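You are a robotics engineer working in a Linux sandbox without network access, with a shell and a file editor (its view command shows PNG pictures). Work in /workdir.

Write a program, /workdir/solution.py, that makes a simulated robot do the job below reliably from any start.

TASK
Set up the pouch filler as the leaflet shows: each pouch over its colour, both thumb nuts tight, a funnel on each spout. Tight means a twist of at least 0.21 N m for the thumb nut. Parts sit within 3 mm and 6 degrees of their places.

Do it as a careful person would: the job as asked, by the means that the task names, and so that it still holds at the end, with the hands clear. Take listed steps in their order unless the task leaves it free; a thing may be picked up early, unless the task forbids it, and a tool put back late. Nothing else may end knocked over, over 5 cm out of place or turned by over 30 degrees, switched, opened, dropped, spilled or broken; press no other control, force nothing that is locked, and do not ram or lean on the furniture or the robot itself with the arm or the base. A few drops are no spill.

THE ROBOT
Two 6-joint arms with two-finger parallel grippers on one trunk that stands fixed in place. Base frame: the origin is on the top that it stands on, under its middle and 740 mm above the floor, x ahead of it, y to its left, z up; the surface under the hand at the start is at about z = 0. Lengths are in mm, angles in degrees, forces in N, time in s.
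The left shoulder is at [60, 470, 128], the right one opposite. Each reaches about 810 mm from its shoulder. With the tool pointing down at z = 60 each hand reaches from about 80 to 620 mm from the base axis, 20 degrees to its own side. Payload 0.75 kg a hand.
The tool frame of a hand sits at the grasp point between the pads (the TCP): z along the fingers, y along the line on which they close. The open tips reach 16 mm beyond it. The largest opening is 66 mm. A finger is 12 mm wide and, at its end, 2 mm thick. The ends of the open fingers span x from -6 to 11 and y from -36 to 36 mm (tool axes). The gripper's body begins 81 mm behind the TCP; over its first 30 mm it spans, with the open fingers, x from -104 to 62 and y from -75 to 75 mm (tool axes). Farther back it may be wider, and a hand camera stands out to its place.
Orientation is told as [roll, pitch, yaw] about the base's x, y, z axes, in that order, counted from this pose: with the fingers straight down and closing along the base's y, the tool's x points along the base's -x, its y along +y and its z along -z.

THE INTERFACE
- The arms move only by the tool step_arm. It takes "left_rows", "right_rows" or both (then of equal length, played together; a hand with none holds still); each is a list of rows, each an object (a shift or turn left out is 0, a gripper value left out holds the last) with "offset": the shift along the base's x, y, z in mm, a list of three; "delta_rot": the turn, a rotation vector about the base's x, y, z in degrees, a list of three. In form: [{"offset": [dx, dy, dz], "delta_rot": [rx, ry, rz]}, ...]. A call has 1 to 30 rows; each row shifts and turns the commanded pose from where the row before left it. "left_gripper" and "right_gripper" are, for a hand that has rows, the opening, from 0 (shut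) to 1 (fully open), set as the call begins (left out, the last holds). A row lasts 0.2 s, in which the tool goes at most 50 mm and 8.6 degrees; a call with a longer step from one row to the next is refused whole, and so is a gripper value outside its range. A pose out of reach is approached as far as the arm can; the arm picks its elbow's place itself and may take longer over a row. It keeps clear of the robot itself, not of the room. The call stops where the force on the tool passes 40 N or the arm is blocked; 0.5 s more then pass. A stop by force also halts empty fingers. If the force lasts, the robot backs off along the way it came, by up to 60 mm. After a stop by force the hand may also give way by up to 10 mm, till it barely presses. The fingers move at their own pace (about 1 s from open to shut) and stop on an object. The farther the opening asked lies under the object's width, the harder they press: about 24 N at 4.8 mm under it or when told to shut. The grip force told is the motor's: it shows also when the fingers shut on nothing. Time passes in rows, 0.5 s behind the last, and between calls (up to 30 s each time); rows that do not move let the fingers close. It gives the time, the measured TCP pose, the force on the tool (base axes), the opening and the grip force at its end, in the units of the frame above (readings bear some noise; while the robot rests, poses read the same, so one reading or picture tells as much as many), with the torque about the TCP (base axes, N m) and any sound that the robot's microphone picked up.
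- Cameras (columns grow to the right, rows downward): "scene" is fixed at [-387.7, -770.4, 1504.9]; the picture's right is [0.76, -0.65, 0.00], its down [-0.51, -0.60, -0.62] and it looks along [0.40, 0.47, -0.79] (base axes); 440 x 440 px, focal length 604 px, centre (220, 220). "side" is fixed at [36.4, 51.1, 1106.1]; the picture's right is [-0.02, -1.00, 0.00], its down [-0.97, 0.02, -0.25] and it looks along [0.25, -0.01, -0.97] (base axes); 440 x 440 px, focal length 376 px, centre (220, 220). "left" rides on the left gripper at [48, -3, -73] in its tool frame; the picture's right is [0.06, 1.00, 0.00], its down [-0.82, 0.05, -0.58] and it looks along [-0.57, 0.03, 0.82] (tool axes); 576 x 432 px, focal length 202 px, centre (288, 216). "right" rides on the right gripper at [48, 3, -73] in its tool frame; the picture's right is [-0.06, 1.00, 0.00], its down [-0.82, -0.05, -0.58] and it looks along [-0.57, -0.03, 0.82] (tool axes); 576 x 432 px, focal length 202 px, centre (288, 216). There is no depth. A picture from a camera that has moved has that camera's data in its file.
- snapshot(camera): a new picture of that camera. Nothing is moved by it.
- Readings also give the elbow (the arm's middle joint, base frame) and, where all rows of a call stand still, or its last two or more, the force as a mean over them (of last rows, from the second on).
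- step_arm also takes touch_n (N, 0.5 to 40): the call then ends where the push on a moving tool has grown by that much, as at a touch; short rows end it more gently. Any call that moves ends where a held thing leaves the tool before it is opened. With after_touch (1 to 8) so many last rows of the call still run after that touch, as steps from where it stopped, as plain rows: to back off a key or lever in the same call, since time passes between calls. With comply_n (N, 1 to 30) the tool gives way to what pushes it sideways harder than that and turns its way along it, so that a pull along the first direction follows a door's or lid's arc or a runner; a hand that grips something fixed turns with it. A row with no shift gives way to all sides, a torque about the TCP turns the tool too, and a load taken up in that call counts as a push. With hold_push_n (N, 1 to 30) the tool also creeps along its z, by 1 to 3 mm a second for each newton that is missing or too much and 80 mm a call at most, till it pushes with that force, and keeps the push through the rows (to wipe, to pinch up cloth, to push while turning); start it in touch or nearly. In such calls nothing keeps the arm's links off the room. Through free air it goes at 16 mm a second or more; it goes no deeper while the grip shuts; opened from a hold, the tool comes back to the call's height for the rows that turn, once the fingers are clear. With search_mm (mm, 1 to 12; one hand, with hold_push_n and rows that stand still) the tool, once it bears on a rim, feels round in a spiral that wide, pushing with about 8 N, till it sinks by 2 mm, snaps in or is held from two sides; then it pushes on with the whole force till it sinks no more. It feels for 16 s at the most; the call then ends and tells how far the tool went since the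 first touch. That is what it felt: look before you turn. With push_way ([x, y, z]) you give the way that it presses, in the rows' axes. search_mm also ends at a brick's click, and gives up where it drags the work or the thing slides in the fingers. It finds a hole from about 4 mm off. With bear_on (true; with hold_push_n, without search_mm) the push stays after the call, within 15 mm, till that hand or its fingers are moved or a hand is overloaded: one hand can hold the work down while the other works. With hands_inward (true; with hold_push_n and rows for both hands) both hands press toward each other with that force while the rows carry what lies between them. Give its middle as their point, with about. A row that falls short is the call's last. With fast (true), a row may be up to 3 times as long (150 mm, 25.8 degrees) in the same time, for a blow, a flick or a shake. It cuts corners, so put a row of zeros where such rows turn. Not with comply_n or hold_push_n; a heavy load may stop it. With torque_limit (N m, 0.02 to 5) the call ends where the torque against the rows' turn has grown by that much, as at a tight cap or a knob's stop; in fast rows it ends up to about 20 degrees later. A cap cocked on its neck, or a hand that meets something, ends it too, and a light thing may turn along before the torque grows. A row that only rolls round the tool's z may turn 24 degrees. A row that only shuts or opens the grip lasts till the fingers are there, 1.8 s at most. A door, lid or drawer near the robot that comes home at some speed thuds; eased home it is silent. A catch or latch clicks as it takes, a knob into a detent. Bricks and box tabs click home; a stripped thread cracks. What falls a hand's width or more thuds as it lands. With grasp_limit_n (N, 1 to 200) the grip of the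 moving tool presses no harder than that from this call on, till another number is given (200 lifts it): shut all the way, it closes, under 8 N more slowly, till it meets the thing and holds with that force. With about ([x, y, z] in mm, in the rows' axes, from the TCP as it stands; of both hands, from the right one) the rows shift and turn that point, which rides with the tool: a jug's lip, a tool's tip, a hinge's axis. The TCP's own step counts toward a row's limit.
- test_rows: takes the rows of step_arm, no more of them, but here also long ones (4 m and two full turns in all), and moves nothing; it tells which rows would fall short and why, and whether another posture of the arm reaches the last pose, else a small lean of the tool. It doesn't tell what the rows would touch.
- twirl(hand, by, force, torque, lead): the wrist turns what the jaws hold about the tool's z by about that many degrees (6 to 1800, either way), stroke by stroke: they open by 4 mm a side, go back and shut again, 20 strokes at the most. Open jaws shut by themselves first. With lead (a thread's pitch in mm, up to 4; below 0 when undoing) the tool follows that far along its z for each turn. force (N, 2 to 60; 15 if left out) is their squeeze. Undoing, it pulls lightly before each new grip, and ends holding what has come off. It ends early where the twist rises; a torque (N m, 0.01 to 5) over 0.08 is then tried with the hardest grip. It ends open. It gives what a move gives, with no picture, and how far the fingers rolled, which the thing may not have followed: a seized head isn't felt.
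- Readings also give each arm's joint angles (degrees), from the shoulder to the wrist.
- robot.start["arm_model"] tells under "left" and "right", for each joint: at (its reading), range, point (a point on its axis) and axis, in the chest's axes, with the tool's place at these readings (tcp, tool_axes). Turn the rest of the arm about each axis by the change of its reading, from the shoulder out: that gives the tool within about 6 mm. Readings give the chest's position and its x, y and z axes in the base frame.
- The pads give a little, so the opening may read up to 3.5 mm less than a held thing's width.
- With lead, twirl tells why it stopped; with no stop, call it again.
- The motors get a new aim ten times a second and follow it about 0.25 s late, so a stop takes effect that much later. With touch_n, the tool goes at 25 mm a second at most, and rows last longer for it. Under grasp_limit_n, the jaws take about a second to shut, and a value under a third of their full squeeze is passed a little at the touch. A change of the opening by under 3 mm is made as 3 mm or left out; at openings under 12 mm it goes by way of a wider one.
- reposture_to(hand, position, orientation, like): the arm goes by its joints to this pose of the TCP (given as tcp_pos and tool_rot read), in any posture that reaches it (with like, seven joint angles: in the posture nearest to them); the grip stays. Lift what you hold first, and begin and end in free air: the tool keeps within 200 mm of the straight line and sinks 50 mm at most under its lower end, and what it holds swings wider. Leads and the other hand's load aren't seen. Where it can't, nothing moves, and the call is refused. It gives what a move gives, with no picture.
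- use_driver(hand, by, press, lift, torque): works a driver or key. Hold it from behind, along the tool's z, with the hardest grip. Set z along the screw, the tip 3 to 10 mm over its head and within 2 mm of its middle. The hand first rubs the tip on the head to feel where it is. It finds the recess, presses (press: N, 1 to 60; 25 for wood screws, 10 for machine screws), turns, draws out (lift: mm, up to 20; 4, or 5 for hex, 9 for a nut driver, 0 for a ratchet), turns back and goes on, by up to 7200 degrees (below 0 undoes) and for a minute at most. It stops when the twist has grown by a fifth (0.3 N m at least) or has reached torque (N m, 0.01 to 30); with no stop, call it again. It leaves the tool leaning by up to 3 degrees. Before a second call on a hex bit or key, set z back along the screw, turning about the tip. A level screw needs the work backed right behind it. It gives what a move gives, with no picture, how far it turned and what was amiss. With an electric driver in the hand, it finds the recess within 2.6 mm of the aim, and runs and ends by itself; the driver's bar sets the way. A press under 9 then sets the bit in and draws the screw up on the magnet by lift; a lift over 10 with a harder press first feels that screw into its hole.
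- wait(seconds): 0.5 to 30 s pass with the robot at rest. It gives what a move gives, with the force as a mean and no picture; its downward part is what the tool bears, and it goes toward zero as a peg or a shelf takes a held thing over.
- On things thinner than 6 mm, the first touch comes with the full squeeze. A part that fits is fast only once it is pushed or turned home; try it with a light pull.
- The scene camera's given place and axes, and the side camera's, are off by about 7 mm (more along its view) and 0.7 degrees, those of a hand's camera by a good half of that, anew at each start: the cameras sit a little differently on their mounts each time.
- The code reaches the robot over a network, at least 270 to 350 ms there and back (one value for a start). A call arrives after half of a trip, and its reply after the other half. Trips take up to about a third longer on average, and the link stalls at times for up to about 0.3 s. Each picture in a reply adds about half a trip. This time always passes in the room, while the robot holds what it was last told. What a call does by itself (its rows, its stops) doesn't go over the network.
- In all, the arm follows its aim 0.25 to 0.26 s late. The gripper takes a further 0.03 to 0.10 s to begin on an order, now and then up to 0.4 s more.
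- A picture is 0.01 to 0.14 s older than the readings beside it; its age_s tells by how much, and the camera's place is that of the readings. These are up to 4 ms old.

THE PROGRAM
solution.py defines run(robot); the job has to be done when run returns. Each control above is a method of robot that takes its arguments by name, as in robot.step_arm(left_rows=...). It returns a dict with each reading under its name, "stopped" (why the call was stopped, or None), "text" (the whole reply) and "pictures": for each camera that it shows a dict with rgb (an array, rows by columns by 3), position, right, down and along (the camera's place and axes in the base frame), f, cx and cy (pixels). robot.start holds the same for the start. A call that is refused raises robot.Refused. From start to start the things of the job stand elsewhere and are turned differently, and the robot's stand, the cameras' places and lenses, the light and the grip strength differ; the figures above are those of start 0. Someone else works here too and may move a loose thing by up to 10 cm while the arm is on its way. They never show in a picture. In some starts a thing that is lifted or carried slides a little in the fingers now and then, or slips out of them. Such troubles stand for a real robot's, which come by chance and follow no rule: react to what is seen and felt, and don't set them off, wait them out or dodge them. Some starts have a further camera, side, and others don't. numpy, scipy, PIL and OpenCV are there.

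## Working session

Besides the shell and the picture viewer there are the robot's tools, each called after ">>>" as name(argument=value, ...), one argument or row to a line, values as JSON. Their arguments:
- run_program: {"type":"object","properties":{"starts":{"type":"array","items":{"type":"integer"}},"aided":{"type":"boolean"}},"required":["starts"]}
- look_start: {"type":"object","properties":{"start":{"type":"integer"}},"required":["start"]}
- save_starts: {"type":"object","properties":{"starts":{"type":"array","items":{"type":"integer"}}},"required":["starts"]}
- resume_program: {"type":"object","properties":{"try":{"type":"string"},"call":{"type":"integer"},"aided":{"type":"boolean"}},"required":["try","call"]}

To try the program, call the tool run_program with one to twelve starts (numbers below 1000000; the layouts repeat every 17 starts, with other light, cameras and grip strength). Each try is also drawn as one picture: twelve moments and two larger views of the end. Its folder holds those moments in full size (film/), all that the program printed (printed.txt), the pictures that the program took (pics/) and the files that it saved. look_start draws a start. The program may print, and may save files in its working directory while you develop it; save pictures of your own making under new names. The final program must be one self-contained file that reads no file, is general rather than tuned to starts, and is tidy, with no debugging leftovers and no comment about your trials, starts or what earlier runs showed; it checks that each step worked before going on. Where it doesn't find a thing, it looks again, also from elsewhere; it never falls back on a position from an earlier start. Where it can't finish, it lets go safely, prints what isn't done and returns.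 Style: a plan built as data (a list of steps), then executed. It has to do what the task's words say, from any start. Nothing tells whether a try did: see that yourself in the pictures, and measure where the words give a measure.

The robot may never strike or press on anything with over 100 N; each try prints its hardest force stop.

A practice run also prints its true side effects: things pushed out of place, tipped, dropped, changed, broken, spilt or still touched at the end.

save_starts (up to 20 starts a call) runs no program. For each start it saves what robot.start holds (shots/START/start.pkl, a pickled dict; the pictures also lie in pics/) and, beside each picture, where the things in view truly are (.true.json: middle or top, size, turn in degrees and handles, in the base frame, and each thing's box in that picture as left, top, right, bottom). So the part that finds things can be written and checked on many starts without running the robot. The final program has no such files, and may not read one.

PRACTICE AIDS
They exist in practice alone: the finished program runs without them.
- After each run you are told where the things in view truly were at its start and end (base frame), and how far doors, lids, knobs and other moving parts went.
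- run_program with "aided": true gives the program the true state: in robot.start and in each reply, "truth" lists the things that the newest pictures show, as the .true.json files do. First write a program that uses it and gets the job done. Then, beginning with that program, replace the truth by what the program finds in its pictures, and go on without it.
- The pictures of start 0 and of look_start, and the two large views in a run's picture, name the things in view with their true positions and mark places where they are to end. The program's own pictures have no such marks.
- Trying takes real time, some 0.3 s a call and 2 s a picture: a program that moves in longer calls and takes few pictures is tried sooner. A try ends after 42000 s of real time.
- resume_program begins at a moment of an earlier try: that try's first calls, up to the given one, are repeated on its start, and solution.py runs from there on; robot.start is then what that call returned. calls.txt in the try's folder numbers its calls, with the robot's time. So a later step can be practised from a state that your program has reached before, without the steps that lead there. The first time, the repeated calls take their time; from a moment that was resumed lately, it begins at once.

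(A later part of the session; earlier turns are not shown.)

```bash
cd /workdir; ls; ls dev dev/src runs; wc -l dev/src/*; df -h /workdir | tail -1; free -m
```

```text
dev
pics
runs
shots
solution.py
start0
tools_list.py
v
dev:
P.json
aims.py
ba1.py
base0.py
br.py
calls.py
ed.py
err1.py
err2.py
err3.py
exp1.py
exp2.py
exp3.py
exp4.py
exp5.py
exp6.py
exp7.py
fing1.py
fit0.py
fr1.py
fr2.py
harness.py
inhand.py
kin0.py
lay.py
lg.py
mk.sh
mont.py
o.sh
off.py
pl.py
pr.py
sag.py
shp.py
shp2.py
sol.py
sq.py
sq2.py
src
t1.py
t10.py
t11.py
t12.py
t13.py
t14.py
t2.py
t3.py
t4.py
t5.py
t6.py
t7.py
t8.py
t9.py
tm.py
tracing.py

dev/src:
a_geometry.py
b_shapes.py
c_vision.py
d_finding.py
e_planning.py
f_motion.py
g_bench.py
h_skills.py
i_run.py

runs:
018_start0
018_start1
018_start3
019_start19
019_start22
019_start26
019_start27
020_start34
020_start35
020_start36
020_start37
020_start38
020_start39
020_start40
020_start41
020_start42
021_start43
021_start44
021_start45
021_start46
021_start47
021_start48
021_start49
021_start50
021_start51
021_start53
021_start54
  147 dev/src/a_geometry.py
  165 dev/src/b_shapes.py
  257 dev/src/c_vision.py
  185 dev/src/d_finding.py
  223 dev/src/e_planning.py
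  171 dev/src/f_motion.py
  258 dev/src/g_bench.py
  175 dev/src/h_skills.py
  253 dev/src/i_run.py
 1834 total
/dev/vda        252G  5.1G   77G   7% /
               total        used        free      shared  buff/cache   available
Mem:            3984         314        3735          13         117        3670
Swap:              0           0           0
```

```bash
cd /workdir/dev; cat src/a_geometry.py src/b_shapes.py
```

```text
"""Sets up the pouch filler: rack, pouches, bridge, thumb nuts and funnels.

Both hand cameras first survey the table. One fit of the things' outlines to all these
pictures gives the things' poses and the errors of the arms' readings. The job is then
a list of steps, each of which picks one part, seats it and checks the result in new
pictures. Lengths are in mm, angles in degrees; poses are 4 x 4 matrices.
"""
import itertools
from collections import Counter, namedtuple

import cv2
import numpy as np
from scipy.ndimage import map_coordinates
from scipy.sparse.csgraph import dijkstra
from scipy.spatial import ConvexHull
from scipy.spatial.transform import Rotation
from scipy.stats import siegelslopes


# ---------------------------------------------------------------------------- poses

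X, Y, Z = 0, 1, 2
UP = np.array([0.0, 0.0, 1.0])
inv = np.linalg.inv
norm = np.linalg.norm


def shift(x=0.0, y=0.0, z=0.0):
    pose = np.eye(4)
    pose[:3, 3] = x, y, z
    return pose


def spin(axis, degrees):
    """The turn about one axis; an array of angles gives an array of poses."""
    angle = np.radians(degrees)
    pose = np.zeros(np.shape(angle) + (4, 4)) + np.eye(4)
    i, j = (axis + 1) % 3, (axis + 2) % 3
    pose[..., i, i] = pose[..., j, j] = np.cos(angle)
    pose[..., j, i], pose[..., i, j] = np.sin(angle), -np.sin(angle)
    return pose


def carry(pose, points):
    return points @ np.swapaxes(pose[..., :3, :3], -1, -2) + pose[..., None, :3, 3]


def nudged(pose, step):
    """The pose shifted by step[:3] and turned about its own origin by step[3:]."""
    result = pose + np.zeros(step.shape[:-1] + (4, 4))
    result[..., :3, :3] = Rotation.from_rotvec(np.radians(step[..., 3:])).as_matrix() @ pose[..., :3, :3]
    result[..., :3, 3] += step[..., :3]
    return result


def gap(start, end):
    """The step that nudges start into end."""
    turn = Rotation.from_matrix(end[:3, :3] @ start[:3, :3].T).as_rotvec(degrees=True)
    return np.r_[end[:3, 3] - start[:3, 3], turn]


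def tilt_of(pose):
    return np.degrees(np.arccos(np.clip(pose[2, 2], -1, 1)))


def heading_of(pose):
    return np.degrees(np.arctan2(pose[1, 0], pose[0, 0]))


def unit(vectors):
    return vectors / (norm(vectors, axis=-1, keepdims=True) + 1e-12)


# ----------------------------------------------------------------------- kinematics

UPPER_ARM, ELBOW_OFFSET, FOREARM, HAND = 300.0, 59.55, 300.0, 199.8
FINGERS_DOWN = spin(Y, 180)
JOINT_LOW = np.array([-170, -95, 35, -130, 12, -168])
JOINT_HIGH = np.array([170, 64, 168, 130, 120, 168])


class Chain:
    """One arm's kinematics, with the errors of its readings and of its camera's mount.

    error holds six joint offsets, the shoulder's shift and the mount's shift and turn.
    """

    SPREAD = np.array([1, 1, 1, 3, 2, 3, 3, 3, 3, 5, 5, 5, 0.5, 0.5, 0.5])

    def __init__(self, side, mount):
        self.side = side
        self.shoulder = np.array([60.0, 470.0 * side, 128.0])
        self.signs = np.array([-side, 1, 1, -side, 1, -side])
        self.given_mount = mount
        self.error = np.zeros(15)

    def frames(self, joints):
        """The poses of the six links and of the tool, as the readings tell them."""
        q = np.moveaxis(joints * self.signs, -1, 0)
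        links = [shift(*self.shoulder) @ spin(Z, q[0]), spin(Y, q[1]),
                 shift(ELBOW_OFFSET, 0, UPPER_ARM) @ spin(Y, q[2] - 90),
                 shift(FOREARM) @ spin(X, q[3]), spin(Y, q[4]), spin(X, q[5]),
                 shift(HAND) @ spin(Y, 90)]
        return list(itertools.accumulate(links, np.matmul))

    def solve(self, tool):
        """The joint angles that read as this tool pose; NaN where it is out of reach."""
        x, y, z = np.moveaxis(tool[..., :3, 3] - HAND * tool[..., :3, 2] - self.shoulder, -1, 0)
        reach, upper = np.hypot(x, y), np.hypot(UPPER_ARM, ELBOW_OFFSET)
        crank = np.arctan2(ELBOW_OFFSET, UPPER_ARM)
        cosine = (reach**2 + z**2 - upper**2 - FOREARM**2) / (2 * upper * FOREARM)
        bend = np.arccos(np.where(abs(cosine) <= 1, cosine, np.nan))
        lean = np.arctan2(reach, z) - np.arctan2(FOREARM * np.sin(bend), upper + FOREARM * cosine)
        arm = np.degrees([np.arctan2(y, x), lean - crank, bend + crank])
        m = spin(Y, 90 - arm[1] - arm[2]) @ spin(Z, -arm[0]) @ tool @ spin(Y, -90)
        wrist = np.degrees([np.arctan2(m[..., 1, 0], -m[..., 2, 0]),
                            np.arccos(np.clip(m[..., 0, 0], -1, 1)),
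                            np.arctan2(m[..., 0, 1], m[..., 0, 2])])
        return np.moveaxis(np.concatenate([arm, wrist]), 0, -1) * self.signs

    def true_frames(self, joints):
        return [shift(*self.error[6:9]) @ f for f in self.frames(joints + self.error[:6])]

    def true_tool(self, joints):
        return self.true_frames(joints)[-1]

    def joints_for(self, tool):
        """The joint readings at which the tool truly has this pose."""
        return self.solve(shift(*-self.error[6:9]) @ tool) - self.error[:6]

    @property
    def mount(self):
        return nudged(self.given_mount, self.error[9:])


def read_tool(reading, hand):
    pose = shift(*reading[hand + "_tcp_pos"])
    pose[:3, :3] = Rotation.from_euler("xyz", reading[hand + "_tool_rot"], degrees=True).as_matrix()
    return pose @ FINGERS_DOWN


def read_camera(picture):
    pose = shift(*picture["position"])
    axes = np.array([picture["right"], picture["down"], picture["along"]]).T
    u, _, v = np.linalg.svd(axes)
    pose[:3, :3] = u @ v
    return pose


# --------------------------------------------------------------------------- shapes

def block(length, width, low, high, x=0.0, y=0.0):
    return np.array(list(itertools.product(
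        (x - length / 2, x + length / 2), (y - width / 2, y + width / 2), (low, high))))


def circle(radius, z, x=0.0, y=0.0, sides=24):
    angle = np.arange(sides) * 2 * np.pi / sides
    return np.c_[x + radius * np.cos(angle), y + radius * np.sin(angle), np.full(sides, z)]


def lathe(*profile, **where):
    """The corners of a round piece whose profile is given as (radius, z) pairs."""
    return np.concatenate([circle(radius, z, **where) for radius, z in profile])


def rim(radius, z, x, sides):
    """Edge samples of the upper rim of a round hole."""
    out, up = circle(1, 0, sides=sides), np.tile(UP, (sides, 1))
    stretch = np.cross(up, out) * 2 * np.pi * radius / sides
    return np.stack([circle(radius, z, x, sides=sides), stretch, -out, up], 1)


def edge_samples(hull, spacing=5.0):
    """Points on a convex piece's edges, each with its stretch of edge and both face normals."""
    samples = []
    normals = hull.equations[:, :3]
    for face, corners in enumerate(hull.simplices):
        for corner, other in enumerate(hull.neighbors[face]):
            if other > face and normals[face] @ normals[other] < 0.99999:
                start, end = hull.points[np.delete(corners, corner)]
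                count = int(norm(end - start) / spacing) + 1
                step = (end - start) / count
                samples += [(start + step * (k + 0.5), step, normals[face], normals[other])
                            for k in range(count)]
    return np.array(samples)


class Shape:
    """A union of convex pieces, each of one colour, standing on z = 0.

    Only those edges of the pieces that `trusted` picks are looked for in pictures; the real
    outline is within rough of them. rests are the poses in which it may lie about. Turned
    by period about z, it looks the same.
    """

    def __init__(self, *pieces, holes=(), trusted=None, rests=(np.eye(4),), period=180, rough=1.0):
        self.colour, self.rests = pieces[0][0].replace("white", "pale"), rests
        self.period, self.rough = period, rough
        hulls = [ConvexHull(corners) for _, corners in pieces]
        planes = [np.unique(hull.equations.round(5), axis=0) for hull in hulls]
        self.planes = np.concatenate(planes)
        self.firsts = np.cumsum([0] + [len(p) for p in planes[:-1]])
        self.piece_colours = np.array([colour for colour, _ in pieces])
        self.pieces = [corners for _, corners in pieces]
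        self.corners = np.concatenate(self.pieces)
        self.feet = self.corners[self.corners[:, Z] < 1]
        self.middle = (self.corners.min(0) + self.corners.max(0)) / 2
        self.radius = norm(self.corners - self.middle, axis=1).max()
        self.long = self.radius > 100
        samples = [edge_samples(hull) for hull in hulls]
        skin = np.concatenate([self.corners] + [s[:, 0] for s in samples])
        self.skin = skin[np.unique(skin // 14, axis=0, return_index=True)[1]]
        if trusted:
            samples = [s[trusted(*s[:, 0].T)] for s in samples]
        self.samples = np.concatenate(samples + list(holes))
        counts = [len(s) for s in samples] + [len(h) for h in holes]
        self.colours = np.repeat(list(self.piece_colours) + [self.colour] * len(holes), counts)
        self.in_hole = np.repeat([False] * len(samples) + [True] * len(holes), counts)

    def headings(self, rest, step):
        """The ways, step degrees apart, in which it can be turned about the vertical in this rest."""
        return spin(Z, np.arange(0, 360 if tilt_of(rest) > 1 else self.period or 1, step)) @ rest

    def distance(self, points):
        """How far the points are outside the shape, at least."""
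        heights = points @ self.planes[:, :3].T + self.planes[:, 3]
        return np.maximum.reduceat(heights, self.firsts, axis=-1).min(-1)

    def hides(self, eye, points, margin, colours=None):
        """Which points lie behind the shape, or before a piece of it that has their colour."""
        start = self.planes[:, :3] @ eye + self.planes[:, 3] - margin
        rate = (points - eye) @ self.planes[:, :3].T + 1e-9
        enter = np.maximum.reduceat(np.where(rate < 0, -start / rate, 0), self.firsts, axis=1)
        leave = np.minimum.reduceat(np.where(rate > 0, -start / rate, 99), self.firsts, axis=1)
        counts = enter < 1
        if colours is not None:
            counts |= colours[:, None] == self.piece_colours
        return ((np.maximum(enter, 0) < leave) & counts).any(1)


def lying(turn, corners):
    """The pose in which a shape, turned like this, rests on the table."""
    return shift(z=-carry(turn, corners)[:, 2].min()) @ turn


def pouch_shape(colour):
    along = np.sin(np.linspace(0, 2 * np.pi, 16, endpoint=False))
    along = np.arcsin(along) / (np.pi / 2)
    across = np.where(abs(np.arange(16) - 8) < 4, -1, 1) * (1 - along**2)
    sections = ((0, 37.8, 15), (25, 40.6, 18.7), (55, 43.4, 13.5), (80, 44.9, 4.9), (98, 43, 1.3))
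    body = np.concatenate([np.c_[half_width * along, half_depth * across, np.full(16, z)]
                           for z, half_width, half_depth in sections])
    body = carry(spin(Z, -0.8), body)
    return Shape((colour, body), ("pale", lathe((7.9, 101.6), (7.9, 106.4), sides=16)),
                 ("pale", lathe((4.55, 106.4), (4.55, 118.1), sides=16)),
                 rests=(np.eye(4), lying(spin(X, 98), body)), rough=2.2)


def finger_shape(sign):
    """A finger in the tool frame, with its gripping face at y = 0."""
    blade = np.array([(9, 0.3, 16.7), (-1.3, 0, 15.9), (-1.3, 2, 15.9), (-27.6, 7.3, -57),
                      (9.4, 38, -37), (-22, 30, -57)])
    pieces = blade, block(50, 66, -68, -41, y=41), np.r_[blade[[0, 3, 4]], [(22, 8, -46)]]
    return Shape(*[("dark", piece * (1, sign, 1)) for piece in pieces],
                 trusted=lambda x, y, z: (z > -25) & (abs(y) < 14))


POST_X, POST_SHOULDER, POST_TOP, DECK = 150.0, 119.3, 141.0, 14.0
SLOTS_X = 57.0 * np.array([-1.5, -0.5, 0.5, 1.5])
BRIDGE_THICK = 10.0

STAND = Shape(
    ("pale", block(334.9, 130.1, 0, DECK)),
    *[("pale", lathe((radius, low), (radius, high), x=x, sides=12)) for x in (-POST_X, POST_X)
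      for radius, low, high in ((8, DECK, POST_SHOULDER), (3.9, POST_SHOULDER, 140.4))],
    trusted=lambda x, y, z: (z > 110) | (z > DECK - 0.01) & ((abs(x) > 165) | (abs(y) > 60)))
RACK = Shape(("white", block(235.7, 103, 0, 40.3)), trusted=lambda x, y, z: z > 25)
BRIDGE = Shape(("blue", block(336.3, 44, 0, BRIDGE_THICK)), trusted=lambda x, y, z: z > 1,
               holes=[rim(12.65, BRIDGE_THICK, x, 16) for x in SLOTS_X]
               + [rim(5.1, BRIDGE_THICK, x, 8) for x in (-POST_X, POST_X)])
KNOB = lathe((15.2, 6), (15.2, 19.2), sides=8)
NUT = Shape(("dark", KNOB), ("brass", lathe((9, 0), (9, 6), sides=8)), period=45,
            trusted=lambda x, y, z: (np.hypot(x, y) > 12) | (z < 1),
            rests=(np.eye(4), lying(spin(Y, 90) @ spin(Z, 22.5), KNOB)))
FUNNEL_PIECES = [lathe((26.3, 56.3), (26.3, 40), (13.5, 18)), lathe((15.8, 9.5), (15.8, 17)),
                 lathe((10.5, 0), (10.5, 18))]
FUNNEL = Shape(*[("pale", piece) for piece in FUNNEL_PIECES], period=0,
               rests=(np.eye(4), lying(spin(Y, 72), np.concatenate(FUNNEL_PIECES))))
POUCHES = {colour: pouch_shape(colour) for colour in ("kale", "carrot")}
HOLDER = Shape(("dark", block(134.7, 134.7, 0, 13.7)), trusted=lambda x, y, z: z > 13, period=90)
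FINGERS = {sign: finger_shape(sign) for sign in (-1, 1)}
PAD = np.array([3.8, 0.0, 12.3])


class Thing:
    """A shape with a pose: in the base frame, or in the tool frame of the arm that bears it."""

    def __init__(self, name, shape, pose, bearer=None):
        self.name, self.shape, self.pose, self.bearer = name, shape, pose, bearer
        self.error = np.zeros(6)

    @property
    def middle(self):
        return carry(self.pose, self.shape.middle[None])[0]

    @property
    def pivot(self):
        """The frame in which its pose is in doubt: upright at its origin, or along it at the pads."""
        if self.bearer:
            return shift(*PAD) @ spin(Y, np.degrees(np.arctan2(self.pose[0, 2], self.pose[2, 2])))
        return shift(*self.pose[:3, 3])
```

```bash
cd /workdir/dev; cat src/e_planning.py
```

```text
# ------------------------------------------------------------- grasps and free ways

Part = namedtuple("Part", "shape count turns grasps spares width opening squeeze entry")
Move = namedtuple("Move", "cost arm thing pick place target")


def pinches(z, headings, leans, off_centre=0.0):
    """Tool poses, in a part's frame, that put the pads on its axis at height z."""
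    return np.array([shift(z=z) @ spin(Z, heading) @ spin(Y, lean) @ FINGERS_DOWN
                     @ shift(off_centre) @ shift(*-PAD) for heading in headings for lean in leans])


def turns(step):
    return spin(Z, np.arange(0, 360, step))


NONE = np.zeros((0, 4, 4))
SPOUT_PINCHES = (pinches(106, (80, 90, 100), range(-60, 1, 10)),
                 pinches(106, range(0, 180, 15), range(-110, 111, 10)))
BRIDGE_PINCHES = (pinches(8, [0], range(-35, 36, 5)),
                  np.concatenate([shift(x) @ pinches(8, [0], range(-40, 41, 20)) for x in (-35, 35)]))
PARTS = {
    "rack": Part(RACK, 1, turns(180), pinches(26, [90], range(-30, 31, 10)), NONE, 18.5, 38, 200, 50),
    "kale": Part(POUCHES["kale"], 2, turns(180), *SPOUT_PINCHES, 13, 38, 10, 75),
    "carrot": Part(POUCHES["carrot"], 2, turns(180), *SPOUT_PINCHES, 13, 38, 10, 75),
    "bridge": Part(BRIDGE, 1, turns(180), *BRIDGE_PINCHES, 44, 58, 200, 45),
    "nut": Part(NUT, 2, turns(45), pinches(9.5, [22.5], [0], PAD[0]),
                pinches(12, [22.5], range(-180, 180, 5)), 28, 46, 200, 40),
    "funnel": Part(FUNNEL, 4, turns(15), pinches(47, [0], range(-100, 101, 10)),
                   pinches(47, [0], range(110, 251, 10)), 52.6, 66, 200, 65)}
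HOVER = 55

ARM_BALLS = {1: np.array([(0, 0, z, 45) for z in (150, 225, 300)]),
             2: np.array([(x, 0, 0, 42) for x in range(0, 301, 60)])}
BODY_BALLS = [(48, 0, -88, 22), (-82, 0, -112, 31), (-45, 0, -118, 26), (0, 0, -135, 40), (0, 0, -170, 36),
              *[(0, y, -98, 25) for y in (-52, -26, 0, 26, 52)]]
FINGER_BALLS = np.concatenate([
    np.array(tip) + np.outer([0, 0.1, 0.22, 0.4, 0.65, 1], np.subtract(root, tip)) for tip, root in (
        ((9, 1, 16.7, 0), (9, 36, -37, 2)), ((9, 1, 16.7, 0), (21, 8, -46, 2)),
        ((-1.3, 1, 16, 0), (-26, 8, -57, 2)), ((-1.3, 2, 16, 0), (-21, 29, -57, 2)),
        ((4, 3, 10, 2), (-2, 19, -62, 24)))])


def hand_balls(opening, held=None):
    """Balls (x, y, z, radius) in the tool frame that cover the hand and what it holds."""
    finger = FINGER_BALLS + (0, opening / 2, 0, 0)
    balls = [BODY_BALLS, finger, finger * (1, -1, 1, 1)]
    if held:
        skin = carry(held.pose, held.shape.skin)
        balls.append(np.c_[skin, np.full(len(skin), 2)])
    return np.concatenate(balls)


def gaps_to(things, room, points, radii):
    """The least distance of each set of balls to the table, the room and each of the things."""
    x, y, z = np.moveaxis(points, -1, 0)
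    cells = ((points[..., :2] - GRID[0, 0]) / CELL).round().astype(int).clip(0, np.array(GRID.shape[:2]) - 1)
    clutter = np.maximum(room.clutter[cells[..., 0], cells[..., 1]], z - room.CLUTTER_HIGH)
    walls = np.minimum.reduce([room.back - x, room.side - y, np.hypot(x, y) - room.TRUNK, clutter])
    gaps = [(z - radii).min(-1), (walls - radii).min(-1)]
    for thing in things:
        corners = carry(thing.pose, thing.shape.corners)
        outside = np.maximum(corners.min(0) - points, points - corners.max(0)).max(-1) - radii
        near = outside < 40
        outside[near] = (thing.shape.distance(carry(inv(thing.pose), points[near]))
                         - np.broadcast_to(radii, near.shape)[near])
        gaps.append(outside.min(-1))
    return np.stack(gaps, -1)


def crowding(gaps, wanted):
    return (np.maximum(1 - gaps / wanted, 0)**2).sum(-1)


def leeway(joints):
    """How far the joints are from their limits and the wrist from the waist's axis; below 0 is too near."""
    lean, bend = np.radians(joints[..., 1:2]), np.radians(joints[..., 2:3])
    wrist = UPPER_ARM * np.sin(lean) + ELBOW_OFFSET * np.cos(lean) + FOREARM * np.sin(lean + bend)
    limits = np.minimum(joints - JOINT_LOW, JOINT_HIGH - joints)
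    return np.nan_to_num(np.concatenate([limits, (wrist - 100) / 5], -1), nan=-99)


class Planner:
    """Finds grasps and ways among the given things."""

    def __init__(self, room, things):
        self.room, self.things = room, [thing for thing in things if not thing.bearer]

    def without(self, thing):
        return Planner(self.room, [other for other in self.things if other is not thing])

    def gaps(self, arm, joints, hand):
        frames, balls = arm.true_frames(joints), {**ARM_BALLS, 6: hand}
        points = np.concatenate([carry(frames[link], balls[link][:, :3]) for link in balls], -2)
        radii = np.concatenate([balls[link][:, 3] for link in balls])
        gaps = gaps_to(self.things, self.room, points, radii)
        other_arm = (points[..., 1] * arm.side - radii).min(-1) + 290
        return np.concatenate([gaps, other_arm[..., None]], -1)

    def efforts(self, arm, tools, opening, height):
        """What it costs to come down from this height to each tool pose; infinite where it can't."""
        joints = np.stack([arm.joints_for(shift(z=z) @ tools) for z in np.linspace(0, height, 4)], -2)
        spare = leeway(joints).min(-2)
        fit = (spare.min(-1) > 0) & (abs(tools[..., 2, 1]) < 0.2) & (tools[..., 2, 2] < 0.1)
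        gaps = self.gaps(arm, joints[fit], hand_balls(opening)).min(-2)
        cost = (4 * crowding(gaps[:, 1:], 30) + crowding(spare[fit], 15) + 2 * (1 + tools[fit][:, 2, 2])
                + np.maximum(tools[fit][:, 2, 0], 0))
        costs = np.full(fit.shape, np.inf)
        costs[fit] = np.where(gaps.min(-1) > 1.2, cost, np.inf)
        return costs

    def options(self, arm, part, pose, grasps, height):
        """For each grasp, the cost and the tool pose of its best turn about the part's axis."""
        tools = pose @ part.turns[:, None] @ grasps
        costs = self.efforts(arm, tools, part.opening, height)
        return costs.min(0), tools[costs.argmin(0), np.arange(len(grasps))]

    def move(self, arms, thing, target, final=True):
        """The easiest way to take the thing to the target with one grasp, or None."""
        part, planner, moves = PARTS[thing.name], self.without(thing), []
        grasps = part.grasps if final else np.concatenate([part.grasps, part.spares])
        for arm in arms:
            taking, picks = planner.options(arm, part, thing.pose, grasps, HOVER)
            able = np.isfinite(taking)
            if able.any():
                putting, places = planner.options(arm, part, target, grasps[able], part.entry if final else 40)
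                costs = taking[able] + putting + norm(grasps[able, :2, 3], axis=1) / 20
                best = costs.argmin()
                moves.append(Move(costs[best], arm, thing, picks[able][best], places[best], target))
        return cheapest(moves)

    def can_take(self, arms, thing):
        return self.move(arms, thing, thing.pose, final=False) is not None

    def free_spots(self, thing, later):
        """Poses on the bare table where the thing could wait, the nearest and roomiest first."""
        others = self.without(thing).things + later.things
        spots = GRID[::8, ::8][(self.room.bare & self.room.within(60) & (GRID[..., 0] > 70))[::8, ::8]]
        spots = spots[(abs(spots[:, 1]) < 380) & (spots[:, 0] < 520)]
        shape = thing.shape
        rests = [spin(Z, heading_of(thing.pose)) @ pose for rest in shape.rests
                 if tilt_of(rest) < tilt_of(thing.pose) + 40 for pose in shape.headings(rest, 45)]
        poses = np.array([shift(*spot) @ rest for spot in spots for rest in rests])
        gaps = gaps_to(others, self.room, carry(poses, shape.skin), 0)[:, 1:]
        costs = (3 * crowding(gaps, 40) + norm(poses[:, :2, 3] - thing.pose[:2, 3], axis=1) / 300
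                 - poses[:, 2, 2] / 2)
        clear = gaps.min(1) > 18
        return poses[clear][costs[clear].argsort()]

    def relay(self, arms, thing, later, target=None):
        """A move to a spot from which the thing can be taken again among the later things.

        With a target, one more move has to get it there.
        """
        moves = []
        for spot in self.free_spots(thing, later)[:400] if self.can_take(arms, thing) else ():
            onward = later.move(arms, Thing(thing.name, thing.shape, spot), spot if target is None else target,
                                final=target is not None)
            first = onward and self.move(arms, thing, spot, final=False)
            if first:
                moves.append(first._replace(cost=first.cost + onward.cost))
                if len(moves) == 12 or moves[-1].cost < 1:
                    break
        return cheapest(moves)

    def set_aside(self, arm, later):
        """A move that puts the held thing on the table, near the hand."""
        thing, part = arm.held, PARTS[arm.held.name]
        spots = self.free_spots(Thing(thing.name, thing.shape, arm.tool @ thing.pose), later)[:400]
        for spot in spots:
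            costs, places = self.options(arm, part, spot, inv(thing.pose)[None], 40)
            if costs[0] < 4:
                return Move(costs[0], arm, thing, None, places[0], spot)
        raise Trouble("no place to set the %s down was found" % thing.name)

    def viewpoints(self, arm, x, y):
        """Joint readings from which the hand's camera sees this place from several sides."""
        sight = arm.mount @ shift(0, -100, 240)
        tools = np.array([shift(x, y, 70) @ spin(Z, heading) @ spin(Y, lean) @ FINGERS_DOWN @ shift(*-sight[:3, 3])
                          for heading in range(0, 360, 20) for lean in (-45, -30, 5, 20)])
        joints = arm.joints_for(tools[self.efforts(arm, tools, 66, 0) < 2])
        return joints[joints[:, 5].argsort()][::len(joints) // 5 + 1]

    def route(self, arm, start, end, hand):
        """Joint waypoints from start to end that keep clear of everything, or None.

        They are the cheapest path through random postures, whose links are checked as needed.
        """
        least = np.minimum(self.gaps(arm, np.array([start, end]), hand).min(0) - 3, 12)
        random = np.random.default_rng(len(self.things))
        steps = random.normal(size=(700, 6)) * (80, 80, 0, 15, 15, 15) * random.random((700, 1))
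        steps[:, 2] = random.random(700) * 220
        steps[:12] = np.outer(np.repeat(np.arange(1, 7), 2), (0, 0, 30, 0, 0, 0))
        anchors = arm.true_tool(np.array([start, end] * 350))
        nodes = arm.joints_for(np.array([nudged(anchor, step) for anchor, step in zip(anchors, steps)]))
        nodes = np.r_[[start, end], nodes[leeway(nodes).min(1) > 0]]
        gaps = self.gaps(arm, nodes, hand)
        nodes, crowded = [values[(gaps > least).all(1)][:120] for values in (nodes, crowding(gaps, 40))]
        lengths = norm((nodes[:, None] - nodes) * (1, 1, 1, 0.3, 0.5, 0.2), axis=-1)
        costs = 10 + lengths * (1 + 20 * (crowded[:, None] + crowded))
        checked = np.eye(len(nodes), dtype=bool)
        while True:
            totals, after = dijkstra(costs, indices=1, return_predecessors=True, directed=False)
            if not np.isfinite(totals[0]):
                return None
            path = [0]
            while path[-1] != 1:
                path.append(after[path[-1]])
            links = [link for link in zip(path, path[1:]) if not checked[link]]
            if not links:
                return list(nodes[path[1:]])
            for i, j in links:
                gaps = self.gaps(arm, np.linspace(nodes[i], nodes[j], 4 + int(lengths[i, j] / 2)), hand)
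                cost = 10 + lengths[i, j] * (1 + 40 * crowding(gaps, 40).mean())
                costs[i, j] = costs[j, i] = cost if (gaps > least).all() else np.inf
                checked[i, j] = checked[j, i] = True


def cheapest(moves):
    return min((move for move in moves if move and np.isfinite(move.cost)), key=lambda move: move.cost,
               default=None)
```

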